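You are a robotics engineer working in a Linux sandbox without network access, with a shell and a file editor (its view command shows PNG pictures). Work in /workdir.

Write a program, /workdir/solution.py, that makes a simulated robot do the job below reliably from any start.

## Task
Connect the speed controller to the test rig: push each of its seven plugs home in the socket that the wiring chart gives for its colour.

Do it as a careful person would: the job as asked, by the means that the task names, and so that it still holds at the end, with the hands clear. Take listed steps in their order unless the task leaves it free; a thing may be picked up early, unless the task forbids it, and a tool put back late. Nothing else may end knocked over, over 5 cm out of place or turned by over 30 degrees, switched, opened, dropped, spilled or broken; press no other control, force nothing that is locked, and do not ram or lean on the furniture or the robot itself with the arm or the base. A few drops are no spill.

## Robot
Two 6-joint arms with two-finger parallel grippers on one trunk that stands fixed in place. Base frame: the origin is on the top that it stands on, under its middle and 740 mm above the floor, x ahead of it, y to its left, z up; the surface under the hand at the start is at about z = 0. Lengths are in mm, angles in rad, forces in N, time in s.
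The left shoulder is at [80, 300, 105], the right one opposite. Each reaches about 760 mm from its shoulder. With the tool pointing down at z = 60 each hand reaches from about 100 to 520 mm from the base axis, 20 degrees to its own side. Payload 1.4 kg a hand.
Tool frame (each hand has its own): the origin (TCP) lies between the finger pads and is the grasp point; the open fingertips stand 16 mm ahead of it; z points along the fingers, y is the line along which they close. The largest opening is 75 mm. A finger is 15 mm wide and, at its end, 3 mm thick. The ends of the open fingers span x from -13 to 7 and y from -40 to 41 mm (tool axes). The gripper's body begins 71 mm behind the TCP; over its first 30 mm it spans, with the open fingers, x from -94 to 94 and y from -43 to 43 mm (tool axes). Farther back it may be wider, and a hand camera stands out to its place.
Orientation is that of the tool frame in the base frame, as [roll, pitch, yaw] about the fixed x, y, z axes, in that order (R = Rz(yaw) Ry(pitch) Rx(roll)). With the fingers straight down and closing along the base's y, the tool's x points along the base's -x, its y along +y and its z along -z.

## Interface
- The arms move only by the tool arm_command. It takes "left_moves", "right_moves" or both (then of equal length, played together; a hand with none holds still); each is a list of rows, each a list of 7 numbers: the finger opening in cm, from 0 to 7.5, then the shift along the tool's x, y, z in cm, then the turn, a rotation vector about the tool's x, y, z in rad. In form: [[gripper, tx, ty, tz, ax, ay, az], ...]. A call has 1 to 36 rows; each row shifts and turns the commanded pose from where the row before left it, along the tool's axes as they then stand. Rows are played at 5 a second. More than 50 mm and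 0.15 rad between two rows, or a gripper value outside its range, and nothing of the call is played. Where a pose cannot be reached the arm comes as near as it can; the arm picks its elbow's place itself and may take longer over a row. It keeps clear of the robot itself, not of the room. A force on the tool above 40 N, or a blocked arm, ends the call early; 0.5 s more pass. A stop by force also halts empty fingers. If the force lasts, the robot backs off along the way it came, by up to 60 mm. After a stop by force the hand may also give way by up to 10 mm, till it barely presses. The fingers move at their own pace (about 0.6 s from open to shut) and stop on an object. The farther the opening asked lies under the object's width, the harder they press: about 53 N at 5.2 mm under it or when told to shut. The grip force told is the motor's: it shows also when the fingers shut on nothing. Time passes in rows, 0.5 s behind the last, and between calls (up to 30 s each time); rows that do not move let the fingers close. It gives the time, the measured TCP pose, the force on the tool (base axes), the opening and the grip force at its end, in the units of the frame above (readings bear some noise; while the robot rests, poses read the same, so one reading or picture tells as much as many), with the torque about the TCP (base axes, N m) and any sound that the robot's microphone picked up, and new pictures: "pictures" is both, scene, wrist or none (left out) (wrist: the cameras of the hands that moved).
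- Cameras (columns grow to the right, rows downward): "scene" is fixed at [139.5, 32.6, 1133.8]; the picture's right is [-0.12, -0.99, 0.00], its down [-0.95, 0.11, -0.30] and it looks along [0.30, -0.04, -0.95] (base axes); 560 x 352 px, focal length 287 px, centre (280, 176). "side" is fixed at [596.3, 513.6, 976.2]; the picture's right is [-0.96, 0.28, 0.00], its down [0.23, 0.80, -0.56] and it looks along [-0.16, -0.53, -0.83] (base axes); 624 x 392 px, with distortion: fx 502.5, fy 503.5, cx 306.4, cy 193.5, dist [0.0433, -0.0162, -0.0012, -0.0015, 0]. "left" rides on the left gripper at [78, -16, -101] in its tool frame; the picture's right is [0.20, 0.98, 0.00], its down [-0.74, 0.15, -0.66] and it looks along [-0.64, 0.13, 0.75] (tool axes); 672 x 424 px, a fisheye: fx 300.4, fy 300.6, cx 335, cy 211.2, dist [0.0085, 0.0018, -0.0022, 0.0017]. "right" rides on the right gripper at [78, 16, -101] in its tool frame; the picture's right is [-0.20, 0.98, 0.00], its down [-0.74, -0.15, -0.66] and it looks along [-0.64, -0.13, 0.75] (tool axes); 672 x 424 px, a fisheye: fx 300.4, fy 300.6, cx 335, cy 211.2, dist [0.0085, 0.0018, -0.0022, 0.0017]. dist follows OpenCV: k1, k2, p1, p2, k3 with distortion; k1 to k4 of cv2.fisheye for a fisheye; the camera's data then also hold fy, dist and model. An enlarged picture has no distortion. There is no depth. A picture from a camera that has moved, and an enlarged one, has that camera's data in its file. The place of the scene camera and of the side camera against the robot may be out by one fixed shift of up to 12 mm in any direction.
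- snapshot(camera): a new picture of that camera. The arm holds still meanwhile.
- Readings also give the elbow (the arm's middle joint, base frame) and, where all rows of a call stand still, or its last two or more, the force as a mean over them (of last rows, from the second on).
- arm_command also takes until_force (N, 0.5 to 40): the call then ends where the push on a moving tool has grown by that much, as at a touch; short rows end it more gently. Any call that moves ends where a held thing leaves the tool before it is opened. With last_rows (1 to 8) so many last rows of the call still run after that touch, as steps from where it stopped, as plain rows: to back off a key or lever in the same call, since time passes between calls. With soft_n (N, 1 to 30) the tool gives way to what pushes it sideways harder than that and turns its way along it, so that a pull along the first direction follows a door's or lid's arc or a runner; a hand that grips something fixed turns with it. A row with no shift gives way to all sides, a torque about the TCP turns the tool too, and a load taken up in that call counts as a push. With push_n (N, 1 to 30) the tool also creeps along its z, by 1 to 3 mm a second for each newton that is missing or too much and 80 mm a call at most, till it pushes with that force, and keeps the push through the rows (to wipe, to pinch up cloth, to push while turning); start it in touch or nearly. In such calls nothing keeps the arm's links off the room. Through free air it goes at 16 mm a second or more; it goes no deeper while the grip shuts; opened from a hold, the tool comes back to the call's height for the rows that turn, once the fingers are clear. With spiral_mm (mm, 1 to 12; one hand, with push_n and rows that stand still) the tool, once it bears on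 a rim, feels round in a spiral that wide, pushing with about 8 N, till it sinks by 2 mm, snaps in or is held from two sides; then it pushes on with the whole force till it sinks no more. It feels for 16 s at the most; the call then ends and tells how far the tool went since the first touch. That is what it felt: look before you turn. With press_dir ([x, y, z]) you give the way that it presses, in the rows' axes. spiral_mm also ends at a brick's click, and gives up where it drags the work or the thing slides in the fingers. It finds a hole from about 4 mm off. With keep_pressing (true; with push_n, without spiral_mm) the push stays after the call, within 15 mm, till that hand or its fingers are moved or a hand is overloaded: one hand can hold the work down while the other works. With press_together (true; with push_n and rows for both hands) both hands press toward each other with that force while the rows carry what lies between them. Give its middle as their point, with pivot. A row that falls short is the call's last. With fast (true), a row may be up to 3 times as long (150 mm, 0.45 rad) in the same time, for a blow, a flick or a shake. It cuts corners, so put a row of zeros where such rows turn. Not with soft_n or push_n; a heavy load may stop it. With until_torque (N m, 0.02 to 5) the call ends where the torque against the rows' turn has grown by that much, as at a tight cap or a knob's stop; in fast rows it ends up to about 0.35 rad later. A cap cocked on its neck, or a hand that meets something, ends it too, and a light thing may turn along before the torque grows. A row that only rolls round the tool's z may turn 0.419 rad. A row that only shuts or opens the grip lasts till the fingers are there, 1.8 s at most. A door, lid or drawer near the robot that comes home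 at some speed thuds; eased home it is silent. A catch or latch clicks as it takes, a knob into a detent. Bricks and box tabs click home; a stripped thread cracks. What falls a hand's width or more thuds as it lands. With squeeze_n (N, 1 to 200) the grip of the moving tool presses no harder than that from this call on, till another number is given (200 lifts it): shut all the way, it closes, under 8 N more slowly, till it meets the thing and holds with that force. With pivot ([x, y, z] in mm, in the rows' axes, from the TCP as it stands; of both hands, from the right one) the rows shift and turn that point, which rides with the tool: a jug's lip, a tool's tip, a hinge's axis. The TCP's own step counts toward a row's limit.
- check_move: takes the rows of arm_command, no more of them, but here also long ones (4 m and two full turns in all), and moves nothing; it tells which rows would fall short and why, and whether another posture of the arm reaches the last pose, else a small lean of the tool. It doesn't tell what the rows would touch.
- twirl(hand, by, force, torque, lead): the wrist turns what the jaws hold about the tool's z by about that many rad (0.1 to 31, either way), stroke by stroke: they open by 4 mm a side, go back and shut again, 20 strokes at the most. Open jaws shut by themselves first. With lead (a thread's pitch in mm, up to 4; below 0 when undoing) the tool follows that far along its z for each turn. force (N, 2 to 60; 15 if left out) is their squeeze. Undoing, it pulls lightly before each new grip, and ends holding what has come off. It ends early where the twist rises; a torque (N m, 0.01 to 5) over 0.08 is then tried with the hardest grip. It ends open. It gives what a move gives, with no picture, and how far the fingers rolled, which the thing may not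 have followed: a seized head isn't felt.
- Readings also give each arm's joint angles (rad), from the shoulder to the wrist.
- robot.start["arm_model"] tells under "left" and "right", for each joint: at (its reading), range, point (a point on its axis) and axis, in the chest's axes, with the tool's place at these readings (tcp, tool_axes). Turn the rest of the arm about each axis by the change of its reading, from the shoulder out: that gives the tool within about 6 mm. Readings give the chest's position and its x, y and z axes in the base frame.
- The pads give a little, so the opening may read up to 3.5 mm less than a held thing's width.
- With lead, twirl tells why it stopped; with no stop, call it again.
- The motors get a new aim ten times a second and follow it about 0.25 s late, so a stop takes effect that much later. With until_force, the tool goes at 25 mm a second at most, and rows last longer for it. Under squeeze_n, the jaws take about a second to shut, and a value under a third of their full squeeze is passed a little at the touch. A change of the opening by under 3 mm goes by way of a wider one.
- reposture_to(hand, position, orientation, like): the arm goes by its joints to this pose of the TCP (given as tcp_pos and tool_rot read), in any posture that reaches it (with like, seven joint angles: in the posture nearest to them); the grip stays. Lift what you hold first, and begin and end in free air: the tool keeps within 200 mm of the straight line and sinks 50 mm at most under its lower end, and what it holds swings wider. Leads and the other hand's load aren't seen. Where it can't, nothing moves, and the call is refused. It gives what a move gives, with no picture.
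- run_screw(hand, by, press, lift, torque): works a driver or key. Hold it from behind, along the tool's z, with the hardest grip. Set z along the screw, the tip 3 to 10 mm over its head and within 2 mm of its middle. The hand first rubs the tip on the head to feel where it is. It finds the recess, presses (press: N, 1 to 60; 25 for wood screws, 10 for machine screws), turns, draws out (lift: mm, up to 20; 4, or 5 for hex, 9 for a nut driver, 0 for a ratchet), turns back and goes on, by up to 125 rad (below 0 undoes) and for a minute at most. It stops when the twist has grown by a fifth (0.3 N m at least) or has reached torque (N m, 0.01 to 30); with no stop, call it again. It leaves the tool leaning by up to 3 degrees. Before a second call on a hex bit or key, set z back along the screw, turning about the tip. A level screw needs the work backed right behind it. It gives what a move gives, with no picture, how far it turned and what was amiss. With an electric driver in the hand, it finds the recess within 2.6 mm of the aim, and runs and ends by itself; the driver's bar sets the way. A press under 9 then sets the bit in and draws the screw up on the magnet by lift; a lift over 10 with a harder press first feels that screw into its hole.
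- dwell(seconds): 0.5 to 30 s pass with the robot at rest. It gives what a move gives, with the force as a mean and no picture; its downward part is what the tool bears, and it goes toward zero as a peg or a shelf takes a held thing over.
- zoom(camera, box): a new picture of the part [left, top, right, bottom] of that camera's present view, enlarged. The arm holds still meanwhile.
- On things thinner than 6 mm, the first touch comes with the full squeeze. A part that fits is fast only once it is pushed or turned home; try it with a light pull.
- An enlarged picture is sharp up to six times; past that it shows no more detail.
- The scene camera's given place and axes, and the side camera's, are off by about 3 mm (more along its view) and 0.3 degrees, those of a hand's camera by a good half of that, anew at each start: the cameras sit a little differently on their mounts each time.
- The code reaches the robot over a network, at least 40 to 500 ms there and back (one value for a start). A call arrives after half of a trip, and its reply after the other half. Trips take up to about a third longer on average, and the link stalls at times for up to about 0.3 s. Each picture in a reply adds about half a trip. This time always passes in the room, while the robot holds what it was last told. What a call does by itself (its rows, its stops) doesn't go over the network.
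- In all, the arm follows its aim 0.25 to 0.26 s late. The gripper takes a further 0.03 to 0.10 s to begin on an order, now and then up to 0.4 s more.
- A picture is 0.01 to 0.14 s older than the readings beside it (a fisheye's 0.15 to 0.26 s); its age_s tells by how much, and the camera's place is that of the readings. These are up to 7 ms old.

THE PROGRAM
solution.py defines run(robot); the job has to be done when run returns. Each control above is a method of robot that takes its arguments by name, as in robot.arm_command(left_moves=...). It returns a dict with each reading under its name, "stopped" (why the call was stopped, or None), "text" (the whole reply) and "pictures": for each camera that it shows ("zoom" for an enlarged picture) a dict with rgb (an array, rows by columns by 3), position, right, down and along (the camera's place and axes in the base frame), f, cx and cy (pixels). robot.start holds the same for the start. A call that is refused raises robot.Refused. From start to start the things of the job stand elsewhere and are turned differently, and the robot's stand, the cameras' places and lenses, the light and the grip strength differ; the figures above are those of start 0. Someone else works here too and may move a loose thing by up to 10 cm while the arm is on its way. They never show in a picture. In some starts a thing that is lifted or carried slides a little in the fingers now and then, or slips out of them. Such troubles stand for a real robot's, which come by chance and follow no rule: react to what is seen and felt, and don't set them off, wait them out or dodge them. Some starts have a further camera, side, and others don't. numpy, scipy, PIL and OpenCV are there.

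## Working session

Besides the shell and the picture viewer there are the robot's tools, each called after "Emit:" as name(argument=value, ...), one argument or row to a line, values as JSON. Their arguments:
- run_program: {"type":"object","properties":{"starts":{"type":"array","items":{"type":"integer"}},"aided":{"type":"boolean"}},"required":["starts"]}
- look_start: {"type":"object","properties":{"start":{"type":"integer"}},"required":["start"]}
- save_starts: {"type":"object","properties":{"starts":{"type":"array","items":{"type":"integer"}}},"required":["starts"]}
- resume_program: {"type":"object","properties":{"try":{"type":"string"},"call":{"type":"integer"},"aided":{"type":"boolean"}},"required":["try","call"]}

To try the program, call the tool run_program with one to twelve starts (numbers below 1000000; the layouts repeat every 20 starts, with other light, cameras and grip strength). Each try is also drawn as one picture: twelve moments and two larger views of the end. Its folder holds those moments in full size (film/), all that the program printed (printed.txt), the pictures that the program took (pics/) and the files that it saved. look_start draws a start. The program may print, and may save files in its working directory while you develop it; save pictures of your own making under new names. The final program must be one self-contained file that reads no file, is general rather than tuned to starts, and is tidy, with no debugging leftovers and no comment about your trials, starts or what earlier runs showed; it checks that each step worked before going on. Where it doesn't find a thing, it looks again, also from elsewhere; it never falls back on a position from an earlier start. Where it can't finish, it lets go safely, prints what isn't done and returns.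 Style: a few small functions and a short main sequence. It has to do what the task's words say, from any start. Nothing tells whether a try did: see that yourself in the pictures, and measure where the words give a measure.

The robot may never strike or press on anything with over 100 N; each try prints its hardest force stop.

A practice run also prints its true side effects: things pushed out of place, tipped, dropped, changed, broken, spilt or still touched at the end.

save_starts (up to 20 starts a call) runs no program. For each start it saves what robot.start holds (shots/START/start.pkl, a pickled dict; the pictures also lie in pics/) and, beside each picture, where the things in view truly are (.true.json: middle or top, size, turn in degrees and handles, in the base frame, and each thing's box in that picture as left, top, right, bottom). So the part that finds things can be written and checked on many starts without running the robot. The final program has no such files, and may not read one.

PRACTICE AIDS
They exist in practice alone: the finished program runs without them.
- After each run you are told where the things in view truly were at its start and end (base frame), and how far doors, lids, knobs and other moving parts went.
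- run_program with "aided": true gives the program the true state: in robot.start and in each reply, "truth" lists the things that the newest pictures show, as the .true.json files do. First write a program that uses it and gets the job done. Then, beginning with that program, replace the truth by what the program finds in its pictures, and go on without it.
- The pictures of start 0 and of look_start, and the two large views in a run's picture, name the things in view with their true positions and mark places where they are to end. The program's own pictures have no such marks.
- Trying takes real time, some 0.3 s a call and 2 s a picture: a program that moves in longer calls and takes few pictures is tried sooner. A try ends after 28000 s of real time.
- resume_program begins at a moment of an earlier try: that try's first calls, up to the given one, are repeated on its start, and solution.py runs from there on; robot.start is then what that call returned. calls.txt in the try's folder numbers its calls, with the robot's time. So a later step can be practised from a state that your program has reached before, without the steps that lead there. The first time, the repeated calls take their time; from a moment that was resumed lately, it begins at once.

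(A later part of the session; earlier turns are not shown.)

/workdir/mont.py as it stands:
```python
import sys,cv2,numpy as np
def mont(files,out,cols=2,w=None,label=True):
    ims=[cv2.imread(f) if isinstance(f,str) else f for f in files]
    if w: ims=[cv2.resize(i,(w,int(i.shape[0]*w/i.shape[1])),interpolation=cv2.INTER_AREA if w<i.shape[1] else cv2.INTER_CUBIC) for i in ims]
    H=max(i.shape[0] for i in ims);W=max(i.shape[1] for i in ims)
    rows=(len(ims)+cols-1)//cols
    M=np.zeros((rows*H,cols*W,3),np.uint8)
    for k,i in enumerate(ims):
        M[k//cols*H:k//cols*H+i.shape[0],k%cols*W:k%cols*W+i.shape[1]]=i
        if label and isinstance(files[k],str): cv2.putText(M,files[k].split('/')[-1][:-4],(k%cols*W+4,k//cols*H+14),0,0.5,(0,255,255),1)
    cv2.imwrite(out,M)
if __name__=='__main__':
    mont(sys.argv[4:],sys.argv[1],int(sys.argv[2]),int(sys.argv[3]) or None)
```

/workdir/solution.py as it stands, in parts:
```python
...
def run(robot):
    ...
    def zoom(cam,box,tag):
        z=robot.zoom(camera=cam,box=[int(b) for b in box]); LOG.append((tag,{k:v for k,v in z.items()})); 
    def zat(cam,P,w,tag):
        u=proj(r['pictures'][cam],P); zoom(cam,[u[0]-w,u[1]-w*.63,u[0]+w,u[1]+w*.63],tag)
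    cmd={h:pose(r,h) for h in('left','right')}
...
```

View /workdir/v/a.png

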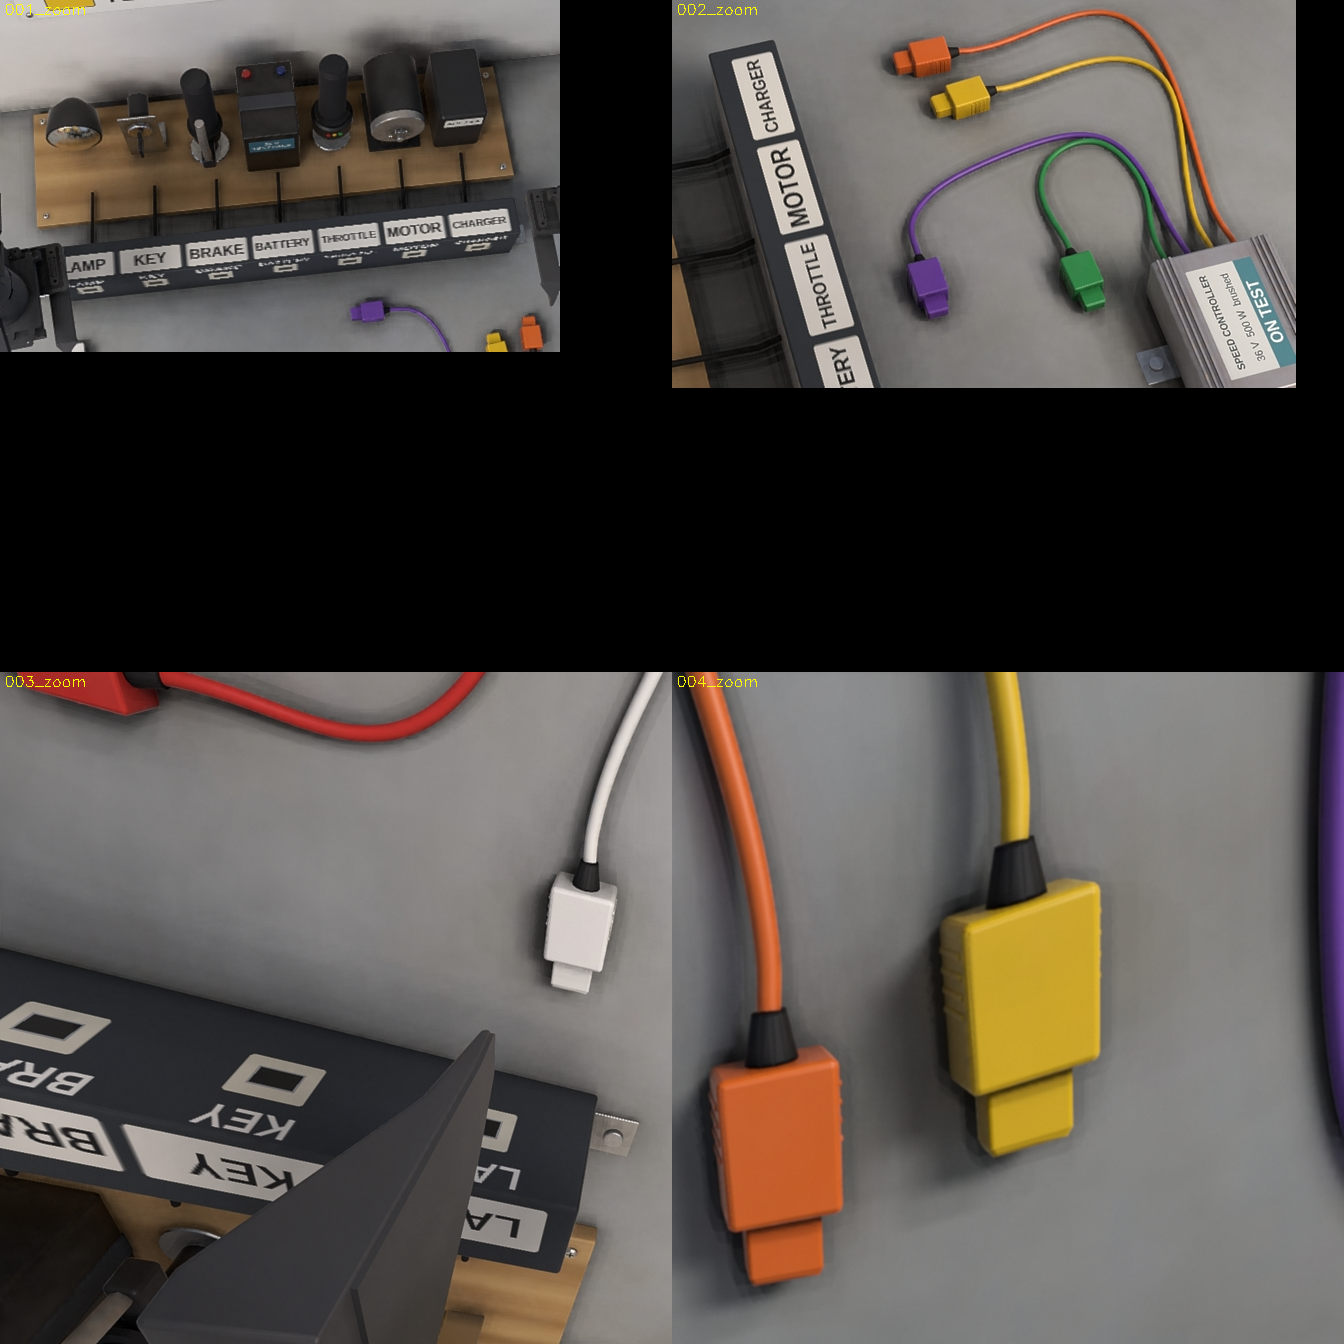

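```bash
cd /workdir; python3 - <<'EOF'
s=open('solution.py').read()
s=s.replace("zoom(cam,[u[0]-w,","H,W=r['pictures'][cam]['rgb'].shape[:2]; u=np.clip(u,[w,w*.63],[W-w,H-w*.63]); zoom(cam,[u[0]-w,")
open('solution.py','w').write(s)
EOF
```

```text
(no output)
```

Emit:
run_program(
  starts=[6,4],
  aided=true,
)

```text
start 6: the program ran to its end; ended at 21 s after 23 calls; force stops 0; side effects: none; picture: runs/004_start6/film.png
truly, at the start (base frame, mm): green loom lead middle [319.0, -137.0, 4.0]; green loom plug middle [346.0, -47.0, 8.0], turned -3.0 degrees; purple loom lead middle [344.0, -174.0, 4.0]; purple loom plug middle [443.0, -112.0, 8.0], turned 3.0 degrees; yellow loom lead middle [282.0, -207.0, 4.0]; yellow loom plug middle [410.0, -261.0, 8.0], turned -94.0 degrees; orange loom lead middle [258.0, -239.0, 4.0]; orange loom plug middle [391.0, -315.0, 8.0], turned -94.0 degrees; blue loom lead middle [312.0, 98.0, 4.0]; blue loom plug middle [351.0, 23.0, 8.0], turned -180.0 degrees; red loom lead middle [336.0, 132.0, 4.0]; red loom plug middle [453.0, 75.0, 8.0], turned -174.0 degrees; white loom lead middle [262.0, 178.0, 4.0]; white loom plug middle [398.0, 263.0, 8.0], turned -85.0 degrees; scrap tray middle [335.0, 430.0, 13.0], turned -93.0 degrees; motor end cover middle [285.0, 650.0, 92.0], turned -90.0 degrees
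truly, at the end (base frame, mm): green loom lead middle [319.0, -137.0, 4.0]; green loom plug middle [346.0, -47.0, 8.0], turned -3.0 degrees; purple loom lead middle [344.0, -174.0, 4.0]; purple loom plug middle [443.0, -112.0, 8.0], turned 3.0 degrees; yellow loom lead middle [282.0, -207.0, 4.0]; yellow loom plug middle [410.0, -261.0, 8.0], turned -94.0 degrees; orange loom lead middle [258.0, -239.0, 4.0]; orange loom plug middle [391.0, -315.0, 8.0], turned -94.0 degrees; blue loom lead middle [312.0, 98.0, 4.0]; blue loom plug middle [351.0, 23.0, 8.0], turned -180.0 degrees; red loom lead middle [336.0, 132.0, 4.0]; red loom plug middle [453.0, 75.0, 8.0], turned -174.0 degrees; white loom lead middle [262.0, 178.0, 4.0]; white loom plug middle [398.0, 263.0, 8.0], turned -85.0 degrees; scrap tray middle [335.0, 430.0, 13.0], turned -93.0 degrees; brass thumb nut middle [285.0, 612.0, 110.0], turned -90.0 degrees

start 4: the program ran to its end; ended at 12 s after 23 calls; force stops 0; side effects: none; picture: runs/004_start4/film.png
truly, at the start (base frame, mm): green loom lead middle [329.0, -86.0, 4.0]; green loom plug middle [372.0, 4.0, 8.0], turned -4.0 degrees; purple loom lead middle [314.0, -150.0, 4.0]; purple loom plug middle [399.0, -119.0, 8.0], turned 5.0 degrees; yellow loom lead middle [288.0, -157.0, 4.0]; yellow loom plug middle [420.0, -215.0, 8.0], turned -96.0 degrees; orange loom lead middle [256.0, -189.0, 4.0]; orange loom plug middle [387.0, -257.0, 8.0], turned -88.0 degrees; blue loom lead middle [308.0, 161.0, 4.0]; blue loom plug middle [364.0, 106.0, 8.0], turned -177.0 degrees; red loom lead middle [332.0, 179.0, 4.0]; red loom plug middle [433.0, 114.0, 8.0], turned 176.0 degrees; white loom lead middle [274.0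, 221.0, 4.0]; white loom plug middle [419.0, 280.0, 8.0], turned -91.0 degrees; scrap tray middle [335.0, 480.0, 13.0], turned -93.0 degrees; motor leaflet middle [589.0, 700.0, 133.0], turned -90.0 degrees
truly, at the end (base frame, mm): green loom lead middle [329.0, -86.0, 4.0]; green loom plug middle [372.0, 4.0, 8.0], turned -4.0 degrees; purple loom lead middle [314.0, -150.0, 4.0]; purple loom plug middle [399.0, -119.0, 8.0], turned 5.0 degrees; yellow loom lead middle [288.0, -157.0, 4.0]; yellow loom plug middle [420.0, -215.0, 8.0], turned -96.0 degrees; orange loom lead middle [256.0, -189.0, 4.0]; orange loom plug middle [387.0, -257.0, 8.0], turned -88.0 degrees; blue loom lead middle [308.0, 161.0, 4.0]; blue loom plug middle [364.0, 106.0, 8.0], turned -177.0 degrees; red loom lead middle [332.0, 179.0, 4.0]; red loom plug middle [433.0, 114.0, 8.0], turned 176.0 degrees; white loom lead middle [274.0, 221.0, 4.0]; white loom plug middle [419.0, 280.0, 8.0], turned -91.0 degrees; scrap tray middle [335.0, 480.0, 13.0], turned -93.0 degrees; brass thumb nut middle [285.0, 662.0, 110.0], turned -90.0 degrees
```

```bash
cd /workdir; ls runs; ls runs/004*/ runs/004*/pics | grep -v json | tr '\n' ' '
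```

```text
002_start0
003_start6
004_start4
004_start6
runs/004_start4/: calls.txt film film.png log.pkl pics printed.txt solution.py  runs/004_start4/pics: 000_left.png 000_right.png 000_scene.png 000_side.png 001_zoom.png 002_left.png 003_zoom.png 004_zoom.png 005_zoom.png 006_zoom.png 007_zoom.png 008_zoom.png 009_zoom.png 010_zoom.png 011_right.png 013_zoom.png 014_zoom.png 015_right.png 016_zoom.png 017_zoom.png 018_right.png 019_zoom.png 020_zoom.png 021_right.png 023_zoom.png 024_zoom.png 025_zoom.png  runs/004_start6/: calls.txt film film.png log.pkl pics printed.txt solution.py  runs/004_start6/pics: 000_left.png 000_right.png 000_scene.png 000_side.png 001_zoom.png 002_left.png 003_zoom.png 004_zoom.png 005_zoom.png 006_zoom.png 007_zoom.png 009_zoom.png 010_zoom.png 011_zoom.png 012_right.png 013_zoom.png 014_zoom.png 015_right.png 017_zoom.png 018_zoom.png 019_right.png 020_zoom.png 021_zoom.png 022_right.png 024_zoom.png 025_zoom.png 026_zoom.png 
```

```bash
cd /workdir; P=runs/004_start6/pics;Q=runs/004_start4/pics; python3 mont.py v/a.png 3 560 $P/003_zoom.png $P/005_zoom.png $P/007_zoom.png $P/006_zoom.png $P/010_zoom.png $P/011_zoom.png $Q/001_zoom.png $Q/024_zoom.png $Q/009_zoom.png; python3 mont.py v/b.png 3 560 $P/013_zoom.png $P/017_zoom.png $P/018_zoom.png $P/020_zoom.png $P/024_zoom.png $P/026_zoom.png; cat $P/026_zoom.json $P/018_zoom.json $P/017_zoom.json
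```

```text
{"position": [261.6, -182.3, 118.1], "right": [0.177, 0.9794, 0.0972], "down": [0.3147, -0.1499, 0.9373], "along": [0.9326, -0.1353, -0.3347], "f": 156.7, "cx": 335.8, "cy": 335.8, "age_s": 0.21}{"position": [321.6, -14.1, 95.1], "right": [0.1723, 0.9795, 0.1052], "down": [0.3117, -0.1555, 0.9374], "along": [0.9345, -0.1286, -0.3321], "f": 1619.1, "cx": 307.3, "cy": 456.7, "age_s": 0.213}{"position": [321.6, -14.1, 95.1], "right": [0.1723, 0.9795, 0.1052], "down": [0.3117, -0.1555, 0.9374], "along": [0.9345, -0.1286, -0.3321], "f": 607.5, "cx": 321.7, "cy": 367.2, "age_s": 0.213}
```

View /workdir/v/a.png

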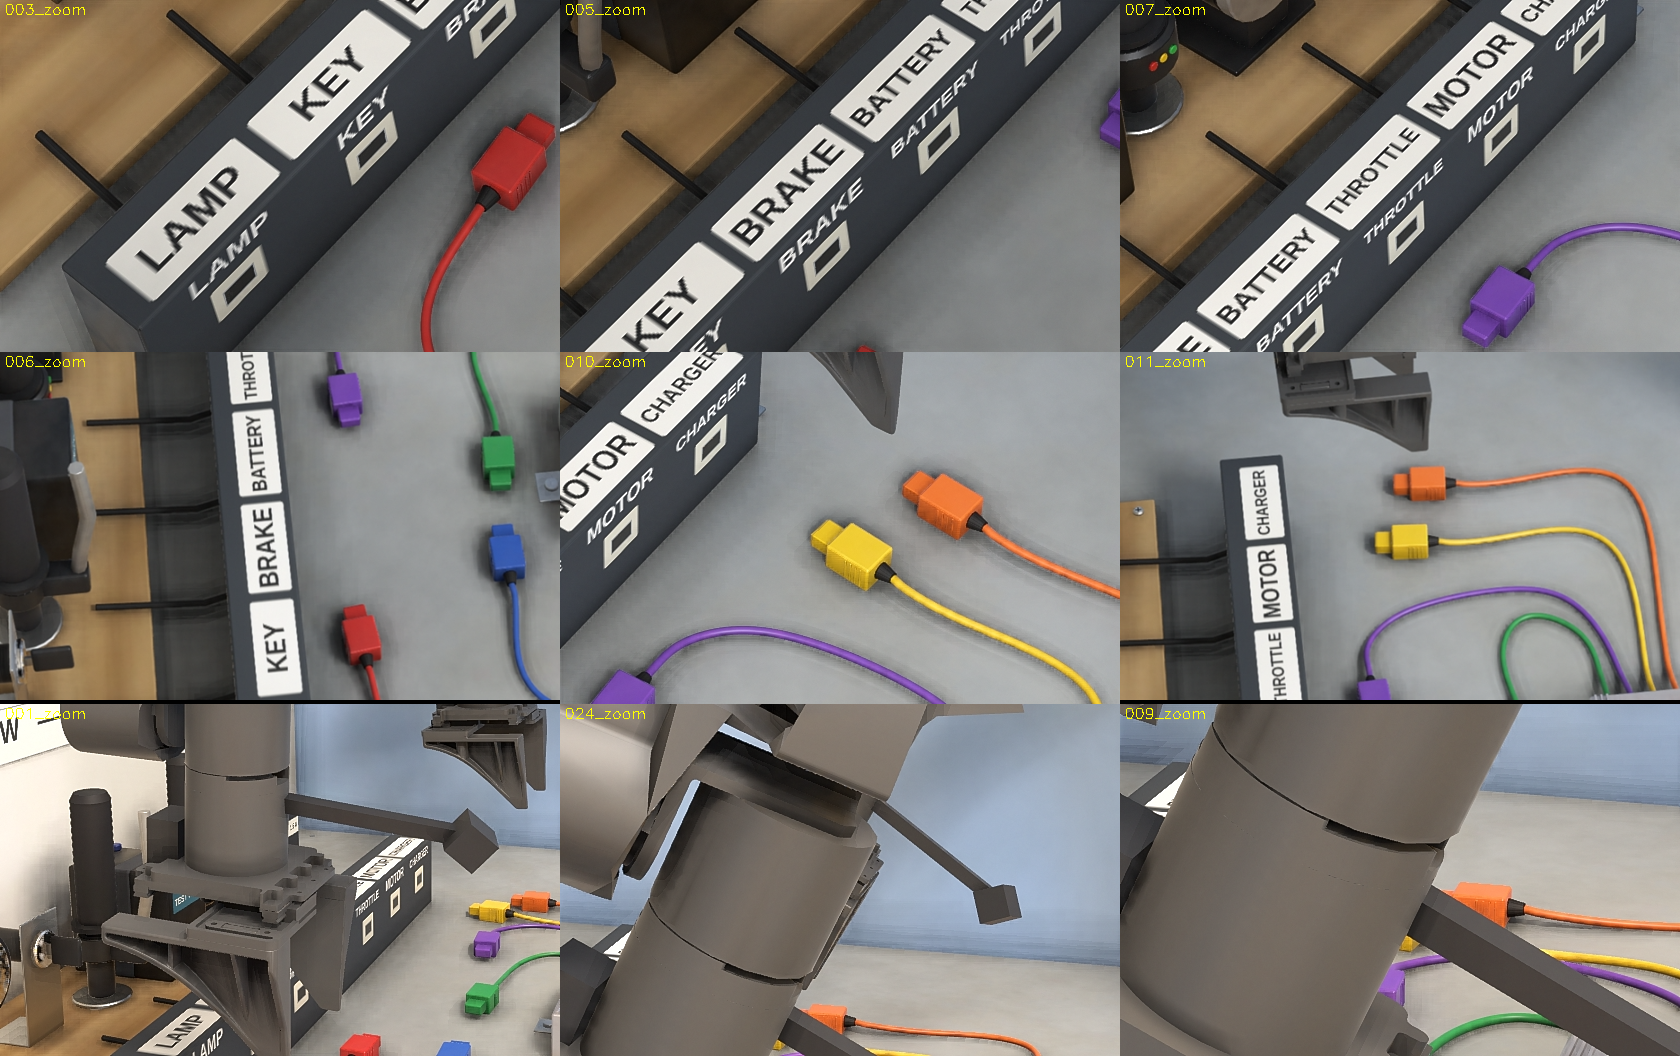

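View /workdir/v/b.png

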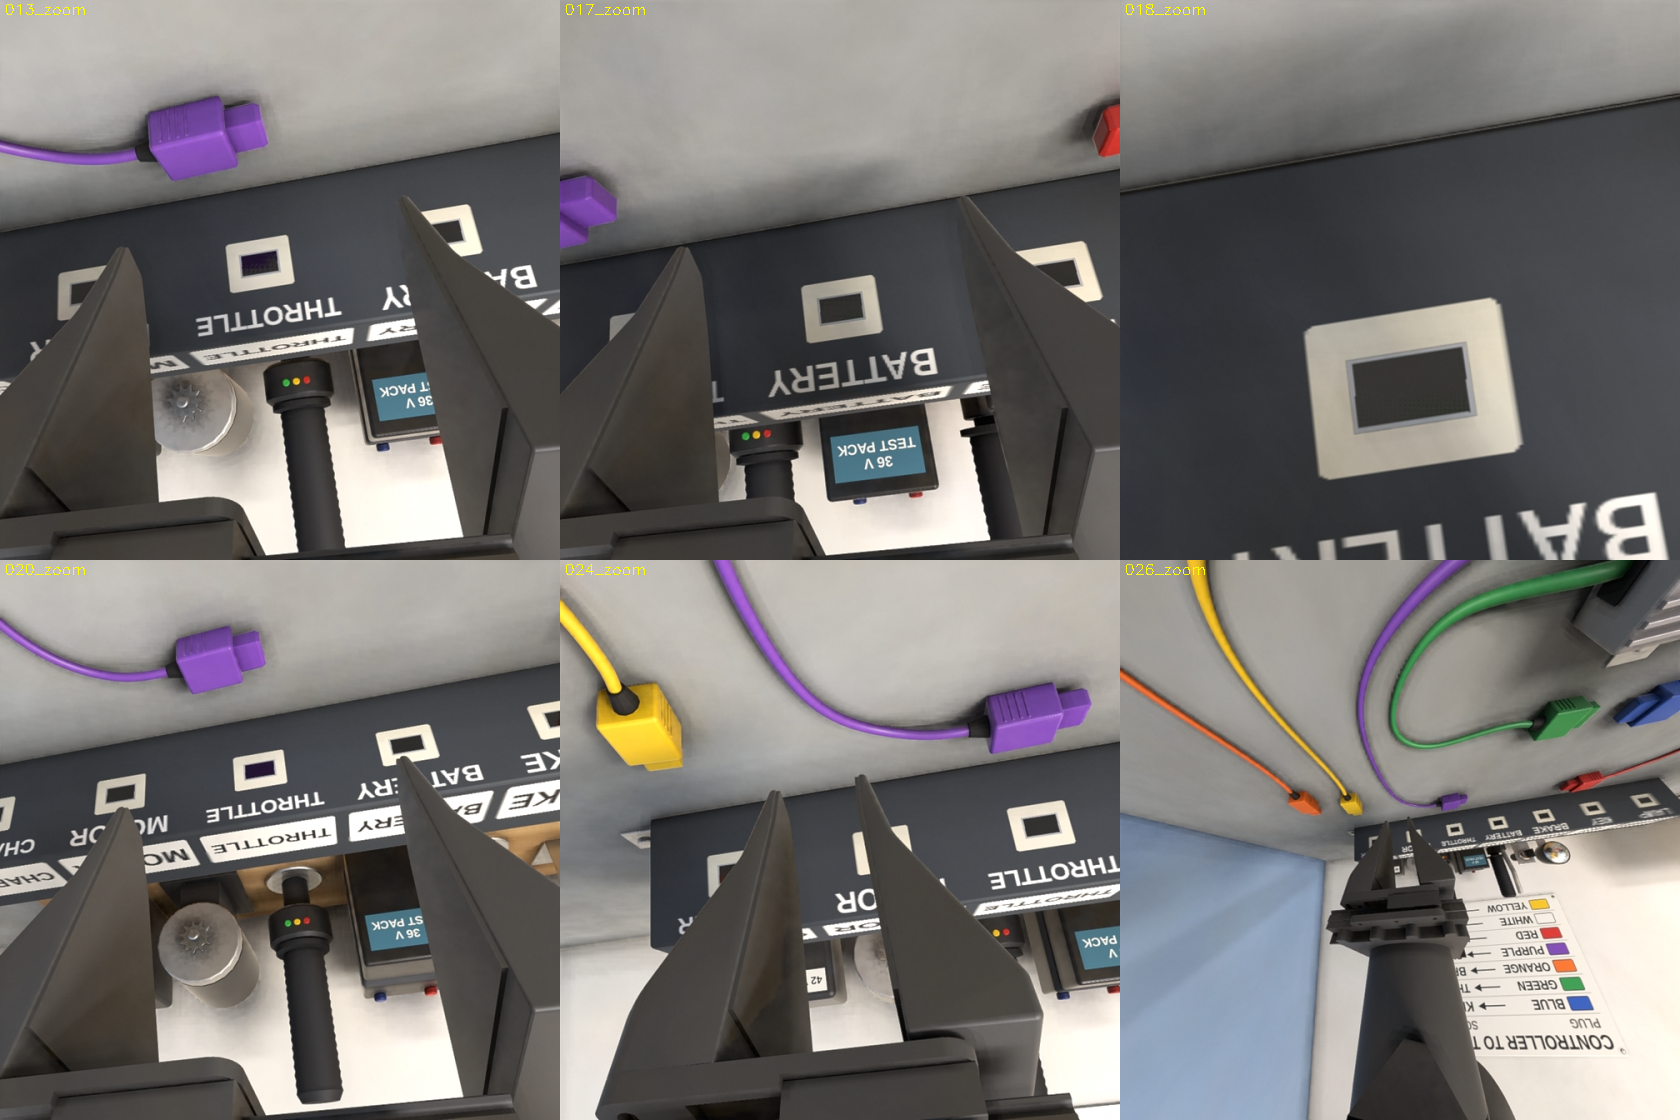

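```bash
cd /workdir; cat > vt.py <<'EOF'
import numpy as np,cv2,json,pickle
from scipy.spatial.transform import Rotation as Ro
from scipy.ndimage import map_coordinates
np.set_printoptions(precision=2,suppress=True,linewidth=170)
def rot(v): return Ro.from_rotvec(v).as_matrix()
def load(p):
    c=json.load(open(p+'.json')); c={k:(np.array(v) if isinstance(v,list) else v) for k,v in c.items()}
    c['rgb']=cv2.imread(p+'.png')[...,::-1].copy(); return c
def axes(c): return Ro.from_matrix(np.array([c['right'],c['down'],c['along']]).T).as_matrix()
def pix(c,X):
    X=np.asarray(X,float); xy=X[...,:2]/X[...,2:]
    if c.get('model')=='fisheye':
        r=np.linalg.norm(X[...,:2],axis=-1,keepdims=True)+1e-9; t=np.arctan2(r,X[...,2:]); k=c['dist']
        xy=X[...,:2]/r*t*(1+k[0]*t**2+k[1]*t**4+k[2]*t**6+k[3]*t**8)
    elif c.get('model')=='radial':
        k=c['dist'];x,y=xy[...,0],xy[...,1];r2=x*x+y*y;g=1+k[0]*r2+k[1]*r2**2
        xy=np.stack([x*g+2*k[2]*x*y+k[3]*(r2+2*x*x),y*g+k[2]*(r2+2*y*y)+2*k[3]*x*y],-1)
    return xy*[c['f'],c.get('fy',c['f'])]+[c['cx'],c['cy']]
def proj(c,P): return pix(c,(np.asarray(P,float)-c['position'])@axes(c))
def ray(c,u): return axes(c)@np.array([(u[0]-c['cx'])/c['f'],(u[1]-c['cy'])/c['f'],1])
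def ortho(c,o,a,b,w,h,s):
    g=np.stack(np.meshgrid(np.arange(int(w*s))/s,np.arange(int(h*s))/s),-1)
    u=proj(c,np.array(o)+g[...,:1]*np.array(a)+g[...,1:]*np.array(b)).astype('f')
    return cv2.remap(c['rgb'],u[...,0],u[...,1],cv2.INTER_LINEAR)
def save(p,im): cv2.imwrite(p,np.ascontiguousarray(im[...,::-1]))
EOF
python3 - <<'EOF'
from vt import *
P='runs/004_start6/pics/'
a=load(P+'005_zoom');b=load(P+'006_zoom')
def tri(*obs):
    A=np.zeros((3,3));B=np.zeros(3)
    for c,u in obs:
        d=ray(c,u);d/=np.linalg.norm(d);M=np.eye(3)-np.outer(d,d);A+=M;B+=M@c['position']
    return np.linalg.solve(A,B)
s=624/560
# BRAKE label: corner near KEY at the front
print(tri((a,(194,260)),(b,(252*s,(594-352)*s))))
print(tri((a,(303,154)),(b,(283*s,(502-352)*s))), tri((a,(194,260)),(b,(291*s,(590-352)*s))), tri((a,(152,228)),(b,(249*s,(594-352)*s))))
# purple plug rough check
for n in ('017','013'):
    c=load(P+n+'_zoom'); print(c['position'])
EOF
```

```text
[521.38  56.59  13.41]
[497.57   8.71  50.7 ] [498.49  77.07  51.3 ] [525.    74.85  48.47]
[321.6 -14.1  95.1]
[301.6 -82.9 120.7]
```

```bash
cd /workdir; python3 - <<'EOF'
from vt import *
P='runs/004_start6/pics/'
out=[]
for n in ('003','005','007'):
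    out.append(ortho(load(P+n+'_zoom'),[545,260,51],[0,-1,0],[-1,0,0],540,70,3))
for n in ('004','006','009'):
    out.append(ortho(load(P+n+'_zoom'),[545,260,51],[0,-1,0],[-1,0,0],540,70,3))
top=np.maximum.reduce(out[:3]);top2=np.maximum.reduce(out[3:])
out=[ortho(load(P+n+'_zoom'),[493,260,60],[0,-1,0],[0,0,-1],540,70,3) for n in ('003','005','007')]
save('v/a.png',np.vstack([top,top2,np.maximum.reduce(out)]))
EOF
```

```text
(no output)
```

View /workdir/v/a.png

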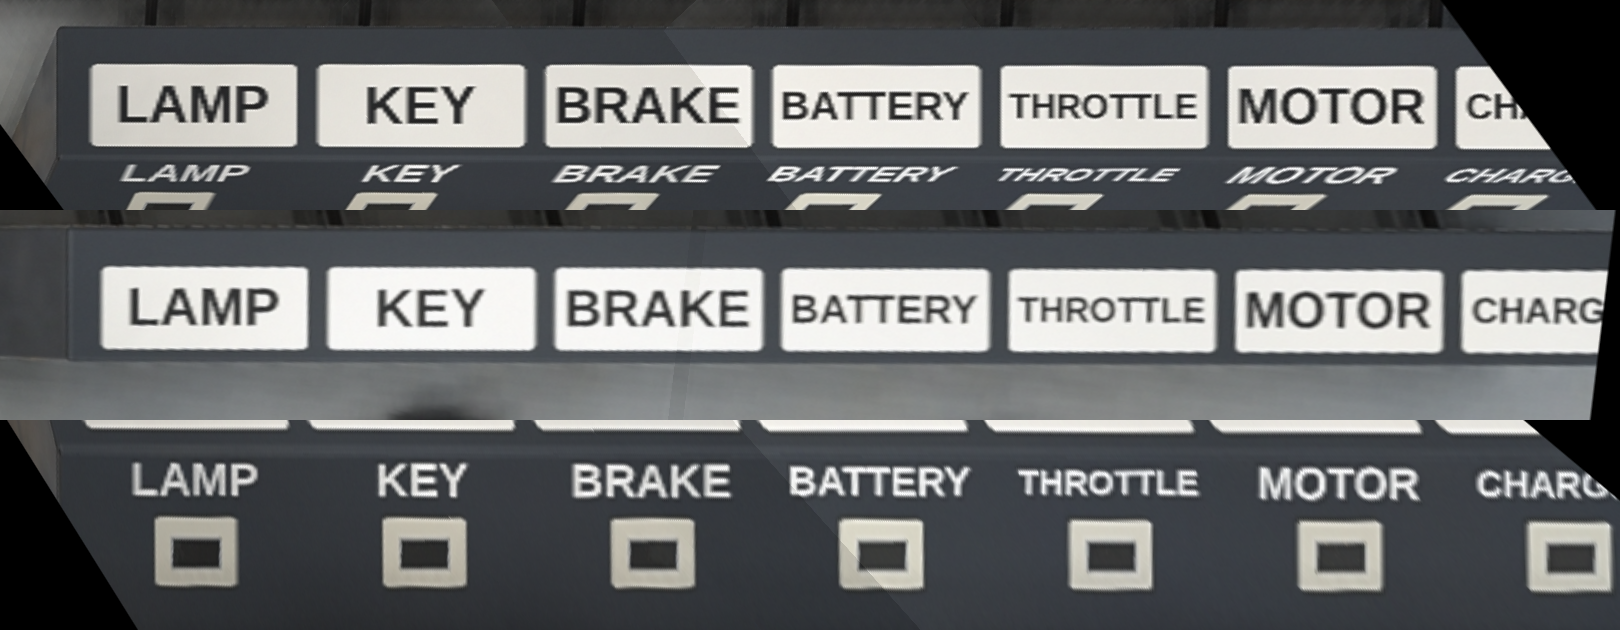

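```bash
cd /workdir; python3 - <<'EOF'
from vt import *
import json
P='runs/004_start6/pics/'
T={x['name'].split()[0]:x for x in json.load(open('shots/6/pics/000_scene.true.json'))['things'] if 'plug' in x['name']}
ims=[]
for n,col in (('010','yellow'),('011','yellow'),('003','red'),('007','purple')):
    c=load(P+n+'_zoom'); t=T[col]; p=np.array(t['centre'])
    im=ortho(c,[p[0]+40,p[1]+40,16],[0,-1,0],[-1,0,0],80,80,5)
    for k in range(0,400,50): cv2.line(im,(k,0),(k,400),(0,255,255),1) if k==200 else None; cv2.line(im,(0,k),(400,k),(0,255,255),1) if k==200 else None
    ims.append(im); print(c['position'],t)
save('v/a.png',np.hstack(ims))
EOF
```

```text
[ 21.3 460.3 944.8] {'name': 'yellow loom plug', 'centre': [410.0, -261.0, 8.0], 'size': [21.0, 16.0, 38.0], 'yaw': -94.0, 'tilt': 90, 'foot_top_z': [0.0, 16.0], 'box': [314, 212, 328, 224]}
[ 532.1 1054.6 1514.7] {'name': 'yellow loom plug', 'centre': [410.0, -261.0, 8.0], 'size': [21.0, 16.0, 38.0], 'yaw': -94.0, 'tilt': 90, 'foot_top_z': [0.0, 16.0], 'box': [314, 212, 328, 224]}
[ 21.3 460.3 944.8] {'name': 'red loom plug', 'centre': [453.0, 75.0, 8.0], 'size': [21.0, 16.0, 38.0], 'yaw': -174.0, 'tilt': 90, 'foot_top_z': [0.0, 16.0], 'box': [226, 284, 240, 301]}
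[ 21.3 460.3 944.8] {'name': 'purple loom plug', 'centre': [443.0, -112.0, 8.0], 'size': [21.0, 16.0, 38.0], 'yaw': 3.0, 'tilt': 90, 'foot_top_z': [0.0, 16.0], 'box': [276, 237, 288, 251]}
```

View /workdir/v/a.png

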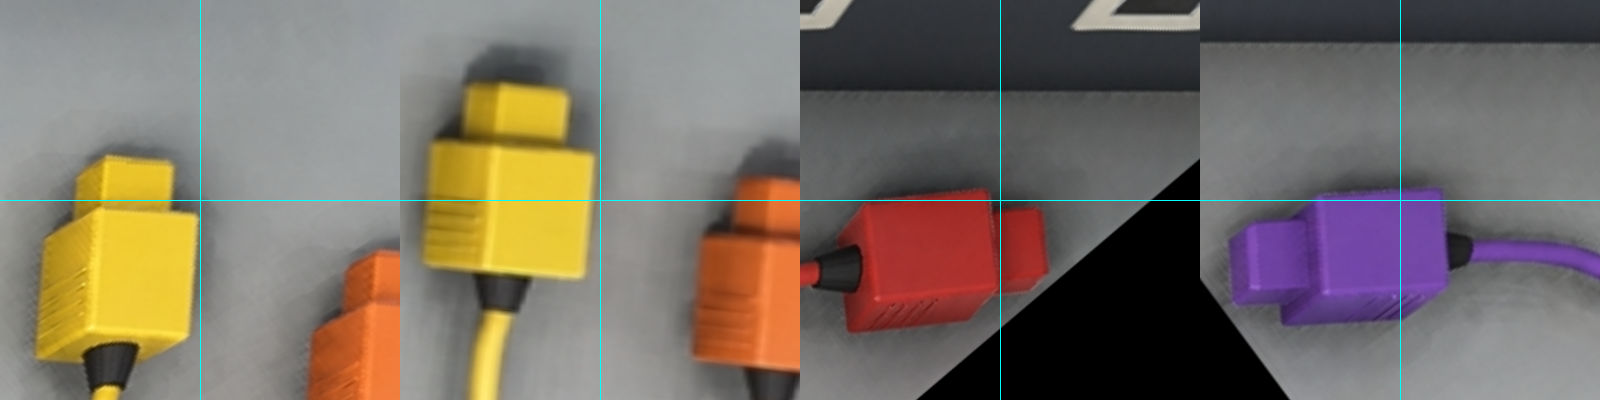

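```bash
cd /workdir; cat > fitgeo.py <<'EOF'
from vt import *
from scipy.optimize import least_squares
P='runs/004_start6/pics/'
G=dict(pitch=76,zs=38,fw=28,fh=23,rw=17,rh=11,top=73,lw=69,l0=3.5,l1=31)
names=[k for k in G if k!='pitch']
def seg(a,b,n,inward):
    t=np.linspace(.15,.85,n)[:,None]; a=np.array(a,float);b=np.array(b,float)
    return np.c_[a+t*(b-a),np.tile(inward,(n,1))]
def model(g):
    S=[]
    for i in range(-3,4):
        y=i*g['pitch'];z=g['zs']
        for w,h,s in((g['fw']/2,g['fh']/2,1),(g['rw']/2,g['rh']/2,-1)):
            for e in(-1,1):
                S+=[seg([0,y-w,z+e*h],[0,y+w,z+e*h],10,[0,0,-e*s]),seg([0,y+e*w,z-h],[0,y+e*w,z+h],8,[0,-e*s,0])]
        w=g['lw']/2;t=g['top']
        S+=[seg([g['l0'],y-w,t],[g['l0'],y+w,t],12,[1,0,0]),seg([g['l1'],y-w,t],[g['l1'],y+w,t],12,[-1,0,0])]
        for e in(-1,1): S+=[seg([g['l0'],y+e*w,t],[g['l1'],y+e*w,t],8,[0,-e,0])]
        S+=[seg([0,y-50,0],[0,y+50,0],8,[0,0,-1])]
    return np.vstack(S)
def tangent(M):
    T=np.zeros((len(M),3)); n=M[:,3:]
    ontop=M[:,0]>0
    T[:]=[0,1,0]; s=np.abs(n[:,1])>0; T[s&ontop]=[1,0,0]; T[s&~ontop]=[0,0,1]; return T
def search(c,R,t,M,rng):
    X=M[:,:3]@R.T+t; u=pix(c,X); d=pix(c,X+.1*tangent(M)@R.T)-u; n=d[:,::-1]*[1,-1]; n/=np.linalg.norm(n,axis=1)[:,None]
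    n*=np.sign(((pix(c,X+.1*M[:,3:]@R.T)-u)*n).sum(1))[:,None]
    s=np.arange(-rng,rng+.01,.25); q=u[:,None]+s[None,:,None]*n[:,None]
    g=cv2.GaussianBlur(c['rgb'].astype('f').mean(2),(0,0),.7)
    pr=map_coordinates(g,[q[...,1],q[...,0]],order=3,cval=np.nan,prefilter=True); gr=np.nan_to_num(np.gradient(pr,axis=1)*4)
    k=np.clip(gr.argmax(1),1,len(s)-2); i=np.arange(len(M)); a,b,cc=gr[i,k-1],gr[i,k],gr[i,k+1]
    off=s[k]+.25*np.clip((a-cc)/(2*(a-2*b+cc)-1e-9),-1,1)
    ok=(b>12)&(X[:,2]>0)&np.isfinite(pr).all(1)
    return u+off[:,None]*n,n,ok
def corners(c):
    g=c['rgb'].min(2); m=(g>130).astype('u1'); cs,h=cv2.findContours(m,cv2.RETR_CCOMP,cv2.CHAIN_APPROX_NONE); out=[]
    for k,(cn,hh) in enumerate(zip(cs,h[0])):
        if hh[3]<0 and hh[2]>=0:
            A=cv2.contourArea(cn);a=cv2.contourArea(cs[hh[2]])
            if A>300 and .18<a/A<.4 and cv2.contourArea(cv2.convexHull(cn))<1.08*A: out.append(cn[:,0].mean(0))
    return out
views=[]
for n in ('003','005','007','010','013','017','020','024','026'):
    c=load(P+n+'_zoom'); A=axes(c); R=A.T; t=A.T@(np.array([500,-30,0])-c['position'])
    cen=corners(c); S=np.array([[0,i*76,38] for i in range(-3,4)])
    if not cen: print(n,'none');continue
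    best=None
    for u in cen:
        for s in S:
            X=R@s+t; d=np.array([(u[0]-c['cx'])/c['f'],(u[1]-c['cy'])/c['f'],1]);d/=np.linalg.norm(d)
            dt=d*np.linalg.norm(X)-X
            if best is None or np.linalg.norm(dt)<np.linalg.norm(best): best=dt
    views.append([n,c,R,t+best]); print(n,len(cen),A@best)
def unpack(x):
    g=dict(G); g.update(zip(names,x[:len(names)])); return g,[(rot(x[len(names)+6*k:][:3])@v[2],v[3]+x[len(names)+6*k+3:][:3]) for k,v in enumerate(views)]
x=np.r_[[G[k] for k in names],np.zeros(6*len(views))].astype(float)
for it,rng in enumerate([16,16,14,12,10,8,6,4,3,2,2,2]):
    g,ps=unpack(x);M=model(g)
    obs=[search(v[1],R,t,M,rng*(0.4 if v[0]=='026' and rng>4 else 1)) for v,(R,t) in zip(views,ps)]
    def res(x):
        g,ps=unpack(x);M=model(g)
        r=[((pix(v[1],M[ok,:3]@R.T+t)-u[ok])*n[ok]).sum(1) for v,(R,t),(u,n,ok) in zip(views,ps,obs)]
        return np.concatenate(r+[(x[:len(names)]-[G[k] for k in names])*(3 if it<3 else .02),x[len(names):].reshape(-1,6)[:,:3].ravel()*10])
    o=least_squares(res,x,loss='cauchy',f_scale=max(rng/5,.25),x_scale='jac',max_nfev=15);x=o.x
    print(rng,np.median(abs(o.fun)),{k:round(v,2) for k,v in zip(names,x)}) if it in(5,11) else 0
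g,ps=unpack(x);ims=[]
for v,(R,t),(u,n,ok) in zip(views,ps,obs):
    c=v[1];A=axes(c); Rw=A@R; print(v[0],ok.sum(),'rig origin',A@t+c['position'],'rot',np.degrees(Ro.from_matrix(Rw).as_rotvec()), 'cam in rig',-R.T@t)
    im=c['rgb'].copy()
    for p in pix(c,model(g)[:,:3]@R.T+t): 
        if abs(p).max()<2000: cv2.circle(im,(int(p[0]*16),int(p[1]*16)),16,(255,0,0),-1,cv2.LINE_AA,4)
    ims.append(im[...,::-1])
pickle.dump((g,{v[0]:p for v,p in zip(views,ps)}),open('geo.pkl','wb'))
import mont; mont.mont(ims[2:8],'v/a.png',3,560)
EOF
python3 fitgeo.py
```

```text
003 2 [-14.07   1.88  -7.98]
005 3 [-13.91   2.77  -8.46]
007 3 [-13.67   4.05  -9.58]
010 2 [-13.5    4.4  -10.07]
013 1 [-3.12 -4.97 -5.69]
017 none
020 2 [-5.55 -8.89 -5.15]
024 2 [-1.13 -6.64 -8.92]
026 none
8 0.20186622278020028 {'zs': np.float64(37.11), 'fw': np.float64(27.6), 'fh': np.float64(22.66), 'rw': np.float64(15.45), 'rh': np.float64(9.38), 'top': np.float64(69.59), 'lw': np.float64(69.26), 'l0': np.float64(4.74), 'l1': np.float64(32.22)}
2 0.15114878100487097 {'zs': np.float64(37.18), 'fw': np.float64(27.61), 'fh': np.float64(22.62), 'rw': np.float64(15.42), 'rh': np.float64(9.38), 'top': np.float64(69.58), 'lw': np.float64(69.24), 'l0': np.float64(4.95), 'l1': np.float64(32.34)}
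003 320 rig origin [492.72 -33.69 -21.06] rot [-0.32 -0.37 -0.27] cam in rig [-467.44  486.35  971.66]
005 362 rig origin [491.93 -32.37 -19.34] rot [ 0.02 -0.48 -0.09] cam in rig [-463.34  492.27  967.87]
007 443 rig origin [491.81 -32.31 -19.24] rot [ 0.01 -0.45 -0.1 ] cam in rig [-463.84  491.95  967.61]
010 219 rig origin [492.17 -32.65 -19.71] rot [-0.02 -0.43 -0.15] cam in rig [-464.84  491.46  968.19]
013 253 rig origin [498.02 -35.35  -5.47] rot [-0.67  0.35 -2.17] cam in rig [-195.23  -56.42  124.35]
020 421 rig origin [497.51 -39.81  -6.6 ] rot [-1.01  0.09 -2.02] cam in rig [-203.99  -51.95  210.77]
024 214 rig origin [501.17 -37.01  -9.39] rot [-0.66  0.86 -2.04] cam in rig [-236.12 -155.09  122.18]
```

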